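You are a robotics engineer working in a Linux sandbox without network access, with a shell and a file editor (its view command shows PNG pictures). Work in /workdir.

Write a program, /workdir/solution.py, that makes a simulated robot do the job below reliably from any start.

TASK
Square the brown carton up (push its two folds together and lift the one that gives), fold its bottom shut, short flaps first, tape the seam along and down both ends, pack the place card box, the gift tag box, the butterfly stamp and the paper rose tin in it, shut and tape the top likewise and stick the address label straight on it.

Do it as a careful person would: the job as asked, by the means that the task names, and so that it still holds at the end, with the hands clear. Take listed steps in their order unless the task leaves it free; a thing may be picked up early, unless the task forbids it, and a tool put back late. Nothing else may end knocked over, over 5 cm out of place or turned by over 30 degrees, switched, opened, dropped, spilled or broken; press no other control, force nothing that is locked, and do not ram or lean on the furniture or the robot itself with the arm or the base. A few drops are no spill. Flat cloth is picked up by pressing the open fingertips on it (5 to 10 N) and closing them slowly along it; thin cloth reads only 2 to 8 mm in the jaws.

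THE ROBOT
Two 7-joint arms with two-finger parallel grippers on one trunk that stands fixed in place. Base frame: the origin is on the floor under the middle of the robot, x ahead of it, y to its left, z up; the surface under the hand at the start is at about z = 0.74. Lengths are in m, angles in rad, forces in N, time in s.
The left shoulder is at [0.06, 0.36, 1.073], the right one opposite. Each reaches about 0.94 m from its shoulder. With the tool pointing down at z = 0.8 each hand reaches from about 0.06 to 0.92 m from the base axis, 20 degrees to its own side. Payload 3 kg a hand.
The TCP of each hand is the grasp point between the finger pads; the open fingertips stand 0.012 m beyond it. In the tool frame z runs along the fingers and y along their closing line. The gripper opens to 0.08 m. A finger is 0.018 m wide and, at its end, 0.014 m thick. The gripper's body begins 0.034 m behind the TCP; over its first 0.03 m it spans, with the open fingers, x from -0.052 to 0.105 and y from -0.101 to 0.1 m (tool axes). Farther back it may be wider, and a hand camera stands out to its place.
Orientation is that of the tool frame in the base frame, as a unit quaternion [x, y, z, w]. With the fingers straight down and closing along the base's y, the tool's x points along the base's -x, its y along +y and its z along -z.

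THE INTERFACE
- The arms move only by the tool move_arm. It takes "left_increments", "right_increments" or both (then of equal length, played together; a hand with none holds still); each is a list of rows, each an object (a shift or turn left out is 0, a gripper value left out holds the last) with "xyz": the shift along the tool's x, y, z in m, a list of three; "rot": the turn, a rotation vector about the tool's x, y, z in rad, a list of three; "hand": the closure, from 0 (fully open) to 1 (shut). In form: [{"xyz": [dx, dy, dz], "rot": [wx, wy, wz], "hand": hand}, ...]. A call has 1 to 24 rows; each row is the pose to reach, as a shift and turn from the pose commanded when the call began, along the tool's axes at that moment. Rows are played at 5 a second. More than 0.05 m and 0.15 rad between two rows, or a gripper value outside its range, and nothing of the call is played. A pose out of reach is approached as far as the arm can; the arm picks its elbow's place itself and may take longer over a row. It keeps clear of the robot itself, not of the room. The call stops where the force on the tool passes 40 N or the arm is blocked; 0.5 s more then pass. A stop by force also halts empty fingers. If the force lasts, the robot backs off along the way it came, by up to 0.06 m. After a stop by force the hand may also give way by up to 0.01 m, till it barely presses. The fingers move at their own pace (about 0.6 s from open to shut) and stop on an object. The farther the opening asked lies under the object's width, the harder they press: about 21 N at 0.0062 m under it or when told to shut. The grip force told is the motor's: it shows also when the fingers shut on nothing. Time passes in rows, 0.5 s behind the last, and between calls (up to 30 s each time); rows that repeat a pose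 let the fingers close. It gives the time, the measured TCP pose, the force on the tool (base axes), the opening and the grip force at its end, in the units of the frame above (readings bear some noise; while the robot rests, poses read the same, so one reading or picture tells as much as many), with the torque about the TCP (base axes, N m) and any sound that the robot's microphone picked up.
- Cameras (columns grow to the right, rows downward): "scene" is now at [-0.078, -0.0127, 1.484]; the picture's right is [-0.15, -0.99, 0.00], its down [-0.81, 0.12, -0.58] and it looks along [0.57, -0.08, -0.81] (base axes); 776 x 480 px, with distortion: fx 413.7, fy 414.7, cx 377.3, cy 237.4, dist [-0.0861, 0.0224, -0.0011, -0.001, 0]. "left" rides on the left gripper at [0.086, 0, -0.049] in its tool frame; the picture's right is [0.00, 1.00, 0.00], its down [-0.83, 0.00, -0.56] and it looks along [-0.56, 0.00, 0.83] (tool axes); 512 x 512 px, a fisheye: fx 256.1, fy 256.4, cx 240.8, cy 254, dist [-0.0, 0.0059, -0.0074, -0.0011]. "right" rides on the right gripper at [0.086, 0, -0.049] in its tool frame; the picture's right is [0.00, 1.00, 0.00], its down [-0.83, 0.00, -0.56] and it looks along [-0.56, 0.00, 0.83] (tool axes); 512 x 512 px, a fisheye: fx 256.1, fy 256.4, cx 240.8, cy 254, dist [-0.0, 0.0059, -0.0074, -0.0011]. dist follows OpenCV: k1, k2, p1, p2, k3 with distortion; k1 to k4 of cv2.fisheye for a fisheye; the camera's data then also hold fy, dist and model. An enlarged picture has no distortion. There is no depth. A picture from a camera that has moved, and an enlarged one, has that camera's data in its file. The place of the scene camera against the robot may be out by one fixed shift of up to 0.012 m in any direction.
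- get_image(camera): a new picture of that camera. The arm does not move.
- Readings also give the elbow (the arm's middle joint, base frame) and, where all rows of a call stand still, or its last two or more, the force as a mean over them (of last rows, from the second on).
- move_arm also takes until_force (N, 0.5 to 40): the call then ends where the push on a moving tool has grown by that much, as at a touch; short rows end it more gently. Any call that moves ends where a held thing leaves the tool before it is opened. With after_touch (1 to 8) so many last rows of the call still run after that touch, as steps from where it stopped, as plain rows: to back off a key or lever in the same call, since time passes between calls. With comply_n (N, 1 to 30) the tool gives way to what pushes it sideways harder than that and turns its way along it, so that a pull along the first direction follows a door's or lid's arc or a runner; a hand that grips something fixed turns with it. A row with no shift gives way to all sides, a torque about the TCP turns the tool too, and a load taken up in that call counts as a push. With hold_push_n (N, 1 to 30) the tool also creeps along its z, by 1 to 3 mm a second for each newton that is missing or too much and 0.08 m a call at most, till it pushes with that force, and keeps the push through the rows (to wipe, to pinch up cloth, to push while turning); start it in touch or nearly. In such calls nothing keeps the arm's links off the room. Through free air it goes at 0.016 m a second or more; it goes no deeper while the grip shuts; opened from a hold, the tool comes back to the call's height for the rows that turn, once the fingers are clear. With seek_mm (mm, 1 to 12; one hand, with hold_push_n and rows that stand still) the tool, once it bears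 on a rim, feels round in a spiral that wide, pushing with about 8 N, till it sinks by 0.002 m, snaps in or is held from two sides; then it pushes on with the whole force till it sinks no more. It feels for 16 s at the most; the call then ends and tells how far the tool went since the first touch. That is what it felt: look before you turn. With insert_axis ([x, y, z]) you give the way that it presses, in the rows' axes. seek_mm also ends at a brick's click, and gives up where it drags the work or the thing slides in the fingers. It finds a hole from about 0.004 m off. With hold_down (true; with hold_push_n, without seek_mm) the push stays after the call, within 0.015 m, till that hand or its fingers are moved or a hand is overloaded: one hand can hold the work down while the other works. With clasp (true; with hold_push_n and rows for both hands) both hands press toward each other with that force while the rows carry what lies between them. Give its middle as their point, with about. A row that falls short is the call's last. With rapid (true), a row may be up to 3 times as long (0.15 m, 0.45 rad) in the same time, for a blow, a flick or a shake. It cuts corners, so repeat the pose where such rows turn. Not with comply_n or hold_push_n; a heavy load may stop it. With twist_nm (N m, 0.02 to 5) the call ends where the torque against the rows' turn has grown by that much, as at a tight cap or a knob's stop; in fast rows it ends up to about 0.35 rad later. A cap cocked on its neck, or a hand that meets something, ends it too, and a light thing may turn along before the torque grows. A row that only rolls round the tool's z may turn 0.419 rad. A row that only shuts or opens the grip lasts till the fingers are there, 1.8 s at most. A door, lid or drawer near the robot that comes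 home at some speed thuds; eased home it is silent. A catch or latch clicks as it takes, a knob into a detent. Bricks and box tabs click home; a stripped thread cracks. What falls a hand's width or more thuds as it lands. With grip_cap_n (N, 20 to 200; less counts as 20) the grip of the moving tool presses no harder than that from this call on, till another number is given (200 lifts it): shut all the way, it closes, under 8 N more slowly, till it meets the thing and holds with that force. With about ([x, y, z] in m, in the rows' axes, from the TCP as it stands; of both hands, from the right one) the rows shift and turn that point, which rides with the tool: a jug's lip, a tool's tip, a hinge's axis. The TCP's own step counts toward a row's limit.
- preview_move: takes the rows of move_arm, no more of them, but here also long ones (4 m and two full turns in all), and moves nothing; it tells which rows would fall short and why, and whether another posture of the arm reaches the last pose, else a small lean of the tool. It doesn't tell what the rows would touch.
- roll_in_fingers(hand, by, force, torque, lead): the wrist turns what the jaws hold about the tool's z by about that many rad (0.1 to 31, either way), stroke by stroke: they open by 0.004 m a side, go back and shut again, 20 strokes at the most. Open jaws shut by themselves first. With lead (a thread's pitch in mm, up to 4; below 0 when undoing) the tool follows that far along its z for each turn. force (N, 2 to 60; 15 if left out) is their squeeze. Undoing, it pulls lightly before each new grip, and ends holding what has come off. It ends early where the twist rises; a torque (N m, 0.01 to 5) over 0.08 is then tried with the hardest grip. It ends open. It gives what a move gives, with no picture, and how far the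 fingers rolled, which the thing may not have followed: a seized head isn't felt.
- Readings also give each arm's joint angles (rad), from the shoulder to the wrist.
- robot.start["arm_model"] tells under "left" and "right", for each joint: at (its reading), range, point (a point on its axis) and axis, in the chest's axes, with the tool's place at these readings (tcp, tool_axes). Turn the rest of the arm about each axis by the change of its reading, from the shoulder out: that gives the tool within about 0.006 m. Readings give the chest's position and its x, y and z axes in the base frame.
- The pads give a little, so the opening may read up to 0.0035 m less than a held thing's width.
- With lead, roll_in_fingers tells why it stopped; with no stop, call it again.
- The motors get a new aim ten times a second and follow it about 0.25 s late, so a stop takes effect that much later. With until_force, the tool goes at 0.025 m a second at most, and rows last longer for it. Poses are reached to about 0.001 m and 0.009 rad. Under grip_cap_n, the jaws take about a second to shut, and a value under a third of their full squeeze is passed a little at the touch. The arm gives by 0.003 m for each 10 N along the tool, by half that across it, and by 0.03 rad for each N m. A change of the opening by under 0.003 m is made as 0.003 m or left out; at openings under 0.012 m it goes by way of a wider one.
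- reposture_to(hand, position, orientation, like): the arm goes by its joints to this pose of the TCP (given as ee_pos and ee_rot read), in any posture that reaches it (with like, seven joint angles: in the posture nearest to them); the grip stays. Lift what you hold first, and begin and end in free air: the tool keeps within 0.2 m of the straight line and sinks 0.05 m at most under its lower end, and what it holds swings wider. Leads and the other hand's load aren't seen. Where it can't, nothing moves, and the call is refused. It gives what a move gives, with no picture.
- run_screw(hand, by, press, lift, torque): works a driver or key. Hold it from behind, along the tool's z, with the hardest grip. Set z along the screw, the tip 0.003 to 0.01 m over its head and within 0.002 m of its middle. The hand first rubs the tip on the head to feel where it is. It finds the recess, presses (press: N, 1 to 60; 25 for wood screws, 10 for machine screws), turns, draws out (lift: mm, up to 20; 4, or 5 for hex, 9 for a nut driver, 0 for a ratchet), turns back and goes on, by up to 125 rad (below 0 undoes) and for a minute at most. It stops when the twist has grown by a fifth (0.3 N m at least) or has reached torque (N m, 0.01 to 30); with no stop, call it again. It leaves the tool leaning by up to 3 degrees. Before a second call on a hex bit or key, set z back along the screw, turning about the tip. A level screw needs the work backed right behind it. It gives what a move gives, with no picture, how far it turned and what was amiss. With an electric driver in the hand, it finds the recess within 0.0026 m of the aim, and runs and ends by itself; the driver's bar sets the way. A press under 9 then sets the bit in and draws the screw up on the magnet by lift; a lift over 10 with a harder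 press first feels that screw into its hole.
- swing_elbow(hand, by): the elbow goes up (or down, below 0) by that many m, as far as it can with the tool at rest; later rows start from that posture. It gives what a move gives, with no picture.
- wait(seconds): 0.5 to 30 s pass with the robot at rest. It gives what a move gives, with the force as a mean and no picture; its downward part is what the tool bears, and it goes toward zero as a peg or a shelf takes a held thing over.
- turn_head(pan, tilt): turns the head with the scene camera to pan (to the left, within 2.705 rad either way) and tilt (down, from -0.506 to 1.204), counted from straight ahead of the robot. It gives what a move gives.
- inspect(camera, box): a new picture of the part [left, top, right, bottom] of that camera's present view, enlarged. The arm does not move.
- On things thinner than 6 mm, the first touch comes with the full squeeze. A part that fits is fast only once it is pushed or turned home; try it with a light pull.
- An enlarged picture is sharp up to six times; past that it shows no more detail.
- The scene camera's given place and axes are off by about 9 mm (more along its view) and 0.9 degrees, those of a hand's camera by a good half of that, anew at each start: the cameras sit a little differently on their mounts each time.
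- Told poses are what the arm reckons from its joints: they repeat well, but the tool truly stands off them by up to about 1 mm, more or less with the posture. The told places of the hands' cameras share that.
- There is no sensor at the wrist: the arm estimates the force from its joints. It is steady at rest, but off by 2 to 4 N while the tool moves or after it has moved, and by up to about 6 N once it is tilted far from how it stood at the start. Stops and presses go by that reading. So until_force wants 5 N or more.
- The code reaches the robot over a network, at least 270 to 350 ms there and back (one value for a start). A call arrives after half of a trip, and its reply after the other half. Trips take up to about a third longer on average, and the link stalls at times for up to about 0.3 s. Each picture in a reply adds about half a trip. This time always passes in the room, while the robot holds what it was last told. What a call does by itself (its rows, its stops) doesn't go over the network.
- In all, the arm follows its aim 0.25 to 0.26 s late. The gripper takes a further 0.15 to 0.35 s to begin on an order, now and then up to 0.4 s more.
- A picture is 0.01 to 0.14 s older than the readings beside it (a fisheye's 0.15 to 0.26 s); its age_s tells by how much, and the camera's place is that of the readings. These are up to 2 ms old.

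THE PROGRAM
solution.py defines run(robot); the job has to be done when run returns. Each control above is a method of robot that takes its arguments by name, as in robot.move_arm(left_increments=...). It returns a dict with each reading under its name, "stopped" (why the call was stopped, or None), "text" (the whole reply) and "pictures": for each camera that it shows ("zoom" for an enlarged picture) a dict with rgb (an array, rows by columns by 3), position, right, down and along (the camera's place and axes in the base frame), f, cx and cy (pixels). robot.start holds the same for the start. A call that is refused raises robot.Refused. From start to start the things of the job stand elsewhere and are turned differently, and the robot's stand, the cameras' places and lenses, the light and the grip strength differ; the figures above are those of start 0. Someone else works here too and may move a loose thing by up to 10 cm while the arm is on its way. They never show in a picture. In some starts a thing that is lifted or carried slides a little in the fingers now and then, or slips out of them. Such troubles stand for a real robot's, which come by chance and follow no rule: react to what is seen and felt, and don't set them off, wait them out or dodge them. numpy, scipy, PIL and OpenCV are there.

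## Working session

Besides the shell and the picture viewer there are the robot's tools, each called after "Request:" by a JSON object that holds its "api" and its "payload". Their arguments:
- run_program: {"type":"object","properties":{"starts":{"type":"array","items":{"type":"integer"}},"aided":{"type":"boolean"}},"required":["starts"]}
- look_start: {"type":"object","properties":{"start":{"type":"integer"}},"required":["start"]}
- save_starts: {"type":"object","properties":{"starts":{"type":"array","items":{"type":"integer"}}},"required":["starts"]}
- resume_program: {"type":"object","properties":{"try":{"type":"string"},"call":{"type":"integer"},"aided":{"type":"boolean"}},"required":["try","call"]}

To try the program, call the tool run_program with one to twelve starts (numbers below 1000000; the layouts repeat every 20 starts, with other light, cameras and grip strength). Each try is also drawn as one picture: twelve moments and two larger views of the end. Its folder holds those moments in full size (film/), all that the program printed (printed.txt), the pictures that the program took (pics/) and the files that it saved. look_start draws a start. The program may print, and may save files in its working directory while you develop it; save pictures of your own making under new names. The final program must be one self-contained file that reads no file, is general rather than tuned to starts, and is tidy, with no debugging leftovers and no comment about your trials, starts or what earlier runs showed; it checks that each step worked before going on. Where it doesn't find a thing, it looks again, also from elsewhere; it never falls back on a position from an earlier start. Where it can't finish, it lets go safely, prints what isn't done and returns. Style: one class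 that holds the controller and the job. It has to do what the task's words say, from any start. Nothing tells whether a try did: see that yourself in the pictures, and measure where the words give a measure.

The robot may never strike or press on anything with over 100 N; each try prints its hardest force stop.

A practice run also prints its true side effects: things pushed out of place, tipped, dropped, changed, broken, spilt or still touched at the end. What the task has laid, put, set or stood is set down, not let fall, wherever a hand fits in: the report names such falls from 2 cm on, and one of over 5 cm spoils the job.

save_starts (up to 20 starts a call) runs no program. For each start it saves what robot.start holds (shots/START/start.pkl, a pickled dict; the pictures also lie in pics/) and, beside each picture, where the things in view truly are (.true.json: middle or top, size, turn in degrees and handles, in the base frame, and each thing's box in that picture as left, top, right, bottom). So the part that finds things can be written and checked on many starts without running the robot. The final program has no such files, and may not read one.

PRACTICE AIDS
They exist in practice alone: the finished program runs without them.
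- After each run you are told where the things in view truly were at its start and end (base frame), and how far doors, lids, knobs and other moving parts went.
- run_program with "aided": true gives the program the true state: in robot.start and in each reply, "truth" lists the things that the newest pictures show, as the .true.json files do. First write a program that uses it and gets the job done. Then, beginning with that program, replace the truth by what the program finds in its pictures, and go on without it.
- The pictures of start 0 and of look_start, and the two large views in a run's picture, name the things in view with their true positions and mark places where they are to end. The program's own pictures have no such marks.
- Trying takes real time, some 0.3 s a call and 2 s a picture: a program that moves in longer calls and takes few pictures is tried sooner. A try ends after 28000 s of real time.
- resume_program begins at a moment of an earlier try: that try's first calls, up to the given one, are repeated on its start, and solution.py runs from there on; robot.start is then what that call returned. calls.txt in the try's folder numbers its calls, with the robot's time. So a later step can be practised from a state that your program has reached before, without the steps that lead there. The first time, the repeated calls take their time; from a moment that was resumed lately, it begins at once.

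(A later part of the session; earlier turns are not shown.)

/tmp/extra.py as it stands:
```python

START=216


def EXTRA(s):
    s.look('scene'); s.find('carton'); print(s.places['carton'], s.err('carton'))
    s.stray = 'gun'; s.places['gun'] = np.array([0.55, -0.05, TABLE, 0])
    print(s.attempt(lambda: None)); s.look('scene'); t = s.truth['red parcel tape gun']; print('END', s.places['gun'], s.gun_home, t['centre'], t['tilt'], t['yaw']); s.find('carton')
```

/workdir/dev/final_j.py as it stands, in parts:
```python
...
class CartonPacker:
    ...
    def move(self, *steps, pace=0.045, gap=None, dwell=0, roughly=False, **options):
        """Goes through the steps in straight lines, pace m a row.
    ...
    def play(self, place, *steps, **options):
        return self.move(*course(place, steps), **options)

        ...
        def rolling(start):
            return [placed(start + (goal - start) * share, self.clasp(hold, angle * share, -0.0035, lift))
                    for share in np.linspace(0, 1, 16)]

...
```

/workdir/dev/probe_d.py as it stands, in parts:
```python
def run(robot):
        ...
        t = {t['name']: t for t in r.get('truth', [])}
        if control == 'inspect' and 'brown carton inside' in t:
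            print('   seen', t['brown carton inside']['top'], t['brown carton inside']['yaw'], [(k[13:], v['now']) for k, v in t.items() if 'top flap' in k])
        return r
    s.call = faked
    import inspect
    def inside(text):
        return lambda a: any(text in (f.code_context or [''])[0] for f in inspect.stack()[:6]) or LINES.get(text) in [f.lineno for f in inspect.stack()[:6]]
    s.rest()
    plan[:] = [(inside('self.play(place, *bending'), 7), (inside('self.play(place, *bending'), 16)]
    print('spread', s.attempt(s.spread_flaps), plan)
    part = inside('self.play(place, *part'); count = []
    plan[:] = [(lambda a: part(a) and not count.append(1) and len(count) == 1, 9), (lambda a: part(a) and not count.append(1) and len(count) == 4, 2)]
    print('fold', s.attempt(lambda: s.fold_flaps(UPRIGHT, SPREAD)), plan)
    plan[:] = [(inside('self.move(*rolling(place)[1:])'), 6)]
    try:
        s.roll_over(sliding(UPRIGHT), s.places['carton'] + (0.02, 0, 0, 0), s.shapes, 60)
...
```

Request:
{"api": "resume_program", "payload": {"try": "159_start391", "call": 261, "aided": true}}

```text
start 391: the program crashed; ended at 613 s after 6 calls; force stops 0; side effects: none; picture: runs/165_start391/film.png
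truly, at the start (base frame, m): brown carton middle [0.634, 0.079, 0.742], turned -90.0 degrees; place card box middle [0.631, 0.294, 0.762], turned 123.0 degrees; brown carton inside top [0.589, 0.079, 0.818], turned -90.0 degrees; gift tag box middle [0.578, 0.372, 0.76], turned 123.0 degrees; butterfly stamp middle [0.742, 0.365, 0.759], turned 128.0 degrees; paper rose tin middle [0.691, 0.445, 0.762], turned 123.0 degrees; address label middle [0.632, -0.492, 0.815], turned -112.0 degrees; order board middle [0.658, 0.367, 0.743], turned 123.0 degrees; brown carton back bottom flap middle [0.544, -0.071, 0.751], turned to 0.0 degrees (shut 90.0, open 0.0); brown carton right bottom flap middle [0.547, -0.106, 0.744], turned to -0.0 degrees (shut 90.0, open 0.0); brown carton front bottom flap middle [0.545, 0.079, 0.742], turned to 0.0 degrees (shut 90.0, open 0.0); brown carton left bottom flap middle [0.549, 0.114, 0.748], turned to 0.0 degrees (shut 90.0, open 0.0); brown carton back wall middle [0.632, -0.071, 0.751], turned to 178.0 degrees (shut 90.0, open 0.0); brown carton left wall middle [0.634, 0.114, 0.748], turned to 2.0 degrees (shut 90.0, open 0.0); brown carton back top flap middle [0.721, -0.072, 0.751], turned to 0.0 degrees (shut 90.0, open 0.0)
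truly, at the end (base frame, m): brown carton middle [0.506, 0.077, 0.792], turned 74.0 degrees; place card box middle [0.631, 0.294, 0.762], turned 123.0 degrees; brown carton inside top [0.58, 0.056, 0.748], turned 74.0 degrees; gift tag box middle [0.578, 0.372, 0.76], turned 123.0 degrees; butterfly stamp middle [0.742, 0.365, 0.759], turned 128.0 degrees; paper rose tin middle [0.691, 0.445, 0.762], turned 123.0 degrees; address label middle [0.632, -0.492, 0.815], turned -112.0 degrees; brown carton front top flap middle [0.507, 0.077, 0.881], turned to 1.0 degrees (shut 90.0, open 0.0); brown carton back top flap middle [0.655, 0.04, 0.881], turned to 0.4 degrees (shut 90.0, open 0.0); brown carton right top flap middle [0.612, 0.165, 0.877], turned to 1.5 degrees (shut 90.0, open 0.0); brown carton left top flap middle [0.55, -0.048, 0.877], turned to 1.5 degrees (shut 90.0, open 0.0); brown carton back wall middle [0.655, 0.04, 0.792], turned to 92.4 degrees (shut 90.0, open 0.0); brown carton right wall middle [0.612, 0.166, 0.792], turned to 87.6 degrees (shut 90.0, open 0.0); brown carton left wall middle [0.55, -0.049, 0.792], turned to 87.6 degrees (shut 90.0, open 0.0); brown carton back bottom flap middle [0.619, 0.051, 0.742], turned to 90.2 degrees (shut 90.0, open 0.0); brown carton front bottom flap middle [0.543, 0.066, 0.742], turned to 90.3 degrees (shut 90.0, open 0.0)
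truly, parts that move: brown carton back bottom flap turns from 90 (shut) to 0 (open) degrees: 0 at the start, 0 to 90.2 on the way, 90.2 at the end; brown carton right bottom flap turns from 90 (shut) to 0 (open) degrees: -0 at the start, -0 to 90 on the way, 90 at the end; brown carton front bottom flap turns from 90 (shut) to 0 (open) degrees: 0 at the start, 0 to 90.3 on the way, 90.3 at the end; brown carton left bottom flap turns from 90 (shut) to 0 (open) degrees: 0 at the start, 0 to 90 on the way, 90 at the end; brown carton back wall turns from 90 (shut) to 0 (open) degrees: 178 at the start, 92.4 to 178 on the way, 92.4 at the end; brown carton left wall turns from 90 (shut) to 0 (open) degrees: 2 at the start, 2 to 87.6 on the way, 87.6 at the end; brown carton back top flap turns from 90 (shut) to 0 (open) degrees: 0 at the start, 0 to 0.4 on the way, 0.4 at the end; brown carton front top flap turns from 90 (shut) to 0 (open) degrees: 1 at the start, 1 to 1 on the way, 1 at the end
Traceback (most recent call last):
  File "solution.py", line 1999, in run
    print('spread', s.attempt(s.spread_flaps), plan)
                    ~~~~~~~~~^^^^^^^^^^^^^^^^
  File "solution.py", line 1942, in attempt
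    action()
    ~~~~~~^^
  File "solution.py", line 1336, in spread_flaps
    place = self.approach('carton', start, 0.08, 0.032, course(self.places['carton'], bending + easing))
  File "solution.py", line 1073, in approach
    shows = self.see(name, self.look('scene', place), shown=0.5)
                           ~~~~~~~~~^^^^^^^^^^^^^^^^
  File "solution.py", line 643, in look
    columns, rows = self.project(self.scene, near[:3] + 0.1 * Z)
                    ~~~~~~~~~~~~^^^^^^^^^^^^^^^^^^^^^^^^^^^^^^^^
  File "solution.py", line 556, in project
    rays = points - picture['position']
                    ~~~~~~~^^^^^^^^^^^^
TypeError: 'NoneType' object is not subscriptable
```

```bash
cd /workdir; cp dev/final_i.py solution.py; cat runs/165_start391/printed.txt | cut -c1-260 | head -50
```

```text
Traceback (most recent call last):
  File "solution.py", line 1999, in run
    print('spread', s.attempt(s.spread_flaps), plan)
                    ~~~~~~~~~^^^^^^^^^^^^^^^^
  File "solution.py", line 1942, in attempt
    action()
    ~~~~~~^^
  File "solution.py", line 1336, in spread_flaps
    place = self.approach('carton', start, 0.08, 0.032, course(self.places['carton'], bending + easing))
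  File "solution.py", line 1073, in approach
    shows = self.see(name, self.look('scene', place), shown=0.5)
                           ~~~~~~~~~^^^^^^^^^^^^^^^^
  File "solution.py", line 643, in look
    columns, rows = self.project(self.scene, near[:3] + 0.1 * Z)
                    ~~~~~~~~~~~~^^^^^^^^^^^^^^^^^^^^^^^^^^^^^^^^
  File "solution.py", line 556, in project
    rays = points - picture['position']
                    ~~~~~~~^^^^^^^^^^^^
TypeError: 'NoneType' object is not subscriptable
```

```bash
cd /workdir; sed -i "s/^    s.rest()$/    s.rest(); s.look('scene')/" dev/probe_d.py; python3 - <<'EOF'
src = open('dev/final_j.py').read()
lines = {t: 1 + [i for i, l in enumerate(src.split('\n')) if t in l][0] for t in ('self.play(place, *bending', 'self.play(place, *part', 'self.move(*rolling(place)[1:])')}
open('solution.py','w').write(src + '\nLINES = %r\n' % lines + open('dev/probe_d.py').read())
compile(open('solution.py').read(),'s','exec')
EOF
sed -n 634,650p solution.py
```

```text
            place = places[totals.argmax()]
            span, step = np.where(span > 0, 1.5 * steps, 0), step / 2
        return place, scores(place[None], max(0.003, 2 * pixel))[0]

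    def look(self, camera, near=None):
        """A picture with its camera's place put right; the scene camera's is enlarged if a place is given."""
        if near is None:
            picture = dict(self.call('get_image', camera=camera)['pictures'][camera])
        else:
            columns, rows = self.project(self.scene, near[:3] + 0.1 * Z)
            height, width = self.scene['rgb'].shape[:2]
            left, top = int(np.clip(columns - 150, 0, width - 300)), int(np.clip(rows - 110, 0, height - 220))
            box = [left, top, left + 300, top + 220]
            picture = dict(self.call('inspect', camera=camera, box=box)['pictures']['zoom'])
        shift, spin = self.mounts[camera]
        picture['position'] = picture['position'] + (self.pose(camera)[1].apply(shift) if camera in SIDE else shift)
        picture.update({axis: spin.apply(picture[axis]) for axis in AXES})
```

Request:
{"api": "resume_program", "payload": {"try": "159_start391", "call": 261, "aided": true}}

```text
start 391: the program ran to its end; ended at 945 s after 170 calls; force stops 0; side effects: none; picture: runs/166_start391/film.png
truly, at the start (base frame, m): brown carton middle [0.634, 0.079, 0.742], turned -90.0 degrees; place card box middle [0.631, 0.294, 0.762], turned 123.0 degrees; brown carton inside top [0.589, 0.079, 0.818], turned -90.0 degrees; gift tag box middle [0.578, 0.372, 0.76], turned 123.0 degrees; butterfly stamp middle [0.742, 0.365, 0.759], turned 128.0 degrees; paper rose tin middle [0.691, 0.445, 0.762], turned 123.0 degrees; address label middle [0.632, -0.492, 0.815], turned -112.0 degrees; order board middle [0.658, 0.367, 0.743], turned 123.0 degrees; brown carton back bottom flap middle [0.544, -0.071, 0.751], turned to 0.0 degrees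 (shut 90.0, open 0.0); brown carton right bottom flap middle [0.547, -0.106, 0.744], turned to -0.0 degrees (shut 90.0, open 0.0); brown carton front bottom flap middle [0.545, 0.079, 0.742], turned to 0.0 degrees (shut 90.0, open 0.0); brown carton left bottom flap middle [0.549, 0.114, 0.748], turned to 0.0 degrees (shut 90.0, open 0.0); brown carton back wall middle [0.632, -0.071, 0.751], turned to 178.0 degrees (shut 90.0, open 0.0); brown carton left wall middle [0.634, 0.114, 0.748], turned to 2.0 degrees (shut 90.0, open 0.0); brown carton back top flap middle [0.721, -0.072, 0.751], turned to 0.0 degrees (shut 90.0, open 0.0)
truly, at the end (base frame, m): brown carton middle [0.517, 0.13, 0.793], turned 73.0 degrees; place card box middle [0.631, 0.295, 0.762], turned 121.0 degrees; brown carton inside top [0.59, 0.108, 0.748], turned 73.0 degrees; gift tag box middle [0.58, 0.379, 0.76], turned 123.0 degrees; butterfly stamp middle [0.745, 0.373, 0.759], turned 127.0 degrees; paper rose tin middle [0.694, 0.452, 0.762], turned 123.0 degrees; address label middle [0.632, -0.492, 0.815], turned -112.0 degrees; label feeder middle [0.656, -0.502, 0.777], turned -112.0 degrees; red parcel tape gun middle [0.627, -0.319, 0.769], turned -7.0 degrees; brown carton right top flap middle [0.614, 0.182, 0.833], turned to 99.2 degrees (shut 90.0, open 0.0); brown carton right wall middle [0.623, 0.218, 0.793], turned to 87.6 degrees (shut 90.0, open 0.0); order board middle [0.661, 0.375, 0.743], turned 122.0 degrees; brown carton front top flap middle [0.542, 0.122, 0.871], turned to 43.6 degrees (shut 90.0, open 0.0); brown carton back top flap middle [0.64, 0.1, 0.87], turned to 45.5 degrees (shut 90.0, open 0.0); brown carton right bottom flap middle [0.613, 0.181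, 0.746], turned to 89.8 degrees (shut 90.0, open 0.0); brown carton back wall middle [0.666, 0.092, 0.792], turned to 92.4 degrees (shut 90.0, open 0.0)
truly, parts that move: brown carton back bottom flap turns from 90 (shut) to 0 (open) degrees: 0 at the start, 0 to 90.2 on the way, 90 at the end; brown carton right bottom flap turns from 90 (shut) to 0 (open) degrees: -0 at the start, -0 to 90 on the way, 89.8 at the end; brown carton front bottom flap turns from 90 (shut) to 0 (open) degrees: 0 at the start, 0 to 90.3 on the way, 90.2 at the end; brown carton left bottom flap turns from 90 (shut) to 0 (open) degrees: 0 at the start, 0 to 90 on the way, 89.8 at the end; brown carton back wall turns from 90 (shut) to 0 (open) degrees: 178 at the start, 92.4 to 178 on the way, 92.4 at the end; brown carton left wall turns from 90 (shut) to 0 (open) degrees: 2 at the start, 2 to 87.6 on the way, 87.6 at the end; brown carton back top flap turns from 90 (shut) to 0 (open) degrees: 0 at the start, -88.1 to 90.5 on the way, 45.5 at the end; brown carton front top flap turns from 90 (shut) to 0 (open) degrees: 1 at the start, -87 to 88 on the way, 43.6 at the end
   seen [0.58, 0.056, 0.748] 74.0 [('back top flap', 0.4), ('front top flap', 1.0), ('right top flap', 1.5), ('left top flap', 1.5)]
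   seen [0.58, 0.056, 0.748] 74.0 [('right top flap', 1.5), ('front top flap', 1.0), ('left top flap', 1.5), ('back top flap', 0.4)]
   seen [0.58, 0.056, 0.748] 74.0 [('back top flap', 0.4), ('front top flap', 1.0), ('right top flap', 1.5), ('left top flap', 1.5)]
Trouble: test stop in row 7 of 20.
   seen [0.581, 0.057, 0.748] 74.0 [('back top flap', -5.5), ('front top flap', -9.3), ('right top flap', 1.4), ('left top flap', 1.4)]
Trouble: test stop in row 16 of 20.
   seen [0.58, 0.055, 0.748] 74.0 [('back top flap', -34.4), ('front top flap', -34.0), ('right top flap', 1.4), ('left top flap', 1.4)]
   seen [0.58, 0.055, 0.748] 74.0 [('right top flap', 1.4), ('front top flap', -46.1), ('left top flap', 1.4), ('back top flap', -46.6)]
spread True []
   seen [0.58, 0.055, 0.748] 74.0 [('left top flap', 1.4), ('right top flap', 1.4), ('front top flap', -46.1), ('back top flap', -46.6)]
Trouble: test stop in row 9 of 21.
   seen [0.579, 0.056, 0.748] 74.0 [('left top flap', 24.8), ('right top flap', 4.0), ('front top flap', -45.8), ('back top flap', -46.4)]
Trouble: test stop in row 2 of 11.
   seen [0.583, 0.072, 0.748] 74.0 [('left top flap', 88.7), ('right top flap', 94.6), ('front top flap', -45.7), ('back top flap', -46.3)]
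   seen [0.583, 0.072, 0.748] 74.0 [('right top flap', 94.6), ('front top flap', -45.7), ('back top flap', -46.3)]
   seen [0.583, 0.072, 0.748] 74.0 [('left top flap', 88.7), ('right top flap', 94.6), ('front top flap', -45.7), ('back top flap', -46.3)]
   seen [0.586, 0.089, 0.748] 74.0 [('front top flap', -45.7), ('back top flap', -46.2), ('left top flap', 93.6), ('right top flap', 99.6)]
   seen [0.586, 0.089, 0.748] 74.0 [('right top flap', 99.6), ('front top flap', -45.7), ('back top flap', -46.2)]
   seen [0.586, 0.089, 0.748] 74.0 [('back top flap', -46.2), ('front top flap', -45.7), ('right top flap', 99.6), ('left top flap', 93.6)]
   seen [0.586, 0.089, 0.748] 74.0 [('right top flap', 99.3), ('front top flap', 43.7), ('back top flap', 45.7)]
fold True []
   seen [0.586, 0.089, 0.748] 74.0 [('left top flap', 93.3), ('right top flap', 99.3), ('front top flap', 43.7), ('back top flap', 45.7)]
Trouble: test stop in row 6 of 15.
   seen [0.59, 0.108, 0.748] 73.0 [('right top flap', 99.2), ('front top flap', 43.6), ('back top flap', 45.5)]
[  0.5965625    0.1284375    0.74       -16.18996099]
```

```bash
cd /workdir; cp dev/final_i.py solution.py; cat runs/166_start391/printed.txt | cut -c1-260 | head -50
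```

```text
   seen [0.58, 0.056, 0.748] 74.0 [('back top flap', 0.4), ('front top flap', 1.0), ('right top flap', 1.5), ('left top flap', 1.5)]
   seen [0.58, 0.056, 0.748] 74.0 [('right top flap', 1.5), ('front top flap', 1.0), ('left top flap', 1.5), ('back top flap', 0.4)]
   seen [0.58, 0.056, 0.748] 74.0 [('back top flap', 0.4), ('front top flap', 1.0), ('right top flap', 1.5), ('left top flap', 1.5)]
Trouble: test stop in row 7 of 20.
   seen [0.581, 0.057, 0.748] 74.0 [('back top flap', -5.5), ('front top flap', -9.3), ('right top flap', 1.4), ('left top flap', 1.4)]
Trouble: test stop in row 16 of 20.
   seen [0.58, 0.055, 0.748] 74.0 [('back top flap', -34.4), ('front top flap', -34.0), ('right top flap', 1.4), ('left top flap', 1.4)]
   seen [0.58, 0.055, 0.748] 74.0 [('right top flap', 1.4), ('front top flap', -46.1), ('left top flap', 1.4), ('back top flap', -46.6)]
spread True []
   seen [0.58, 0.055, 0.748] 74.0 [('left top flap', 1.4), ('right top flap', 1.4), ('front top flap', -46.1), ('back top flap', -46.6)]
Trouble: test stop in row 9 of 21.
   seen [0.579, 0.056, 0.748] 74.0 [('left top flap', 24.8), ('right top flap', 4.0), ('front top flap', -45.8), ('back top flap', -46.4)]
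Trouble: test stop in row 2 of 11.
   seen [0.583, 0.072, 0.748] 74.0 [('left top flap', 88.7), ('right top flap', 94.6), ('front top flap', -45.7), ('back top flap', -46.3)]
   seen [0.583, 0.072, 0.748] 74.0 [('right top flap', 94.6), ('front top flap', -45.7), ('back top flap', -46.3)]
   seen [0.583, 0.072, 0.748] 74.0 [('left top flap', 88.7), ('right top flap', 94.6), ('front top flap', -45.7), ('back top flap', -46.3)]
   seen [0.586, 0.089, 0.748] 74.0 [('front top flap', -45.7), ('back top flap', -46.2), ('left top flap', 93.6), ('right top flap', 99.6)]
   seen [0.586, 0.089, 0.748] 74.0 [('right top flap', 99.6), ('front top flap', -45.7), ('back top flap', -46.2)]
   seen [0.586, 0.089, 0.748] 74.0 [('back top flap', -46.2), ('front top flap', -45.7), ('right top flap', 99.6), ('left top flap', 93.6)]
   seen [0.586, 0.089, 0.748] 74.0 [('right top flap', 99.3), ('front top flap', 43.7), ('back top flap', 45.7)]
fold True []
   seen [0.586, 0.089, 0.748] 74.0 [('left top flap', 93.3), ('right top flap', 99.3), ('front top flap', 43.7), ('back top flap', 45.7)]
Trouble: test stop in row 6 of 15.
   seen [0.59, 0.108, 0.748] 73.0 [('right top flap', 99.2), ('front top flap', 43.6), ('back top flap', 45.5)]
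[  0.5965625    0.1284375    0.74       -16.18996099]
```

```bash
cd /workdir; python3 tools/build.py final; cmp solution.py dev/final_j.py && echo same; rm -rf dev/src_j; cp -r src dev/src_j
```

```text
same
```

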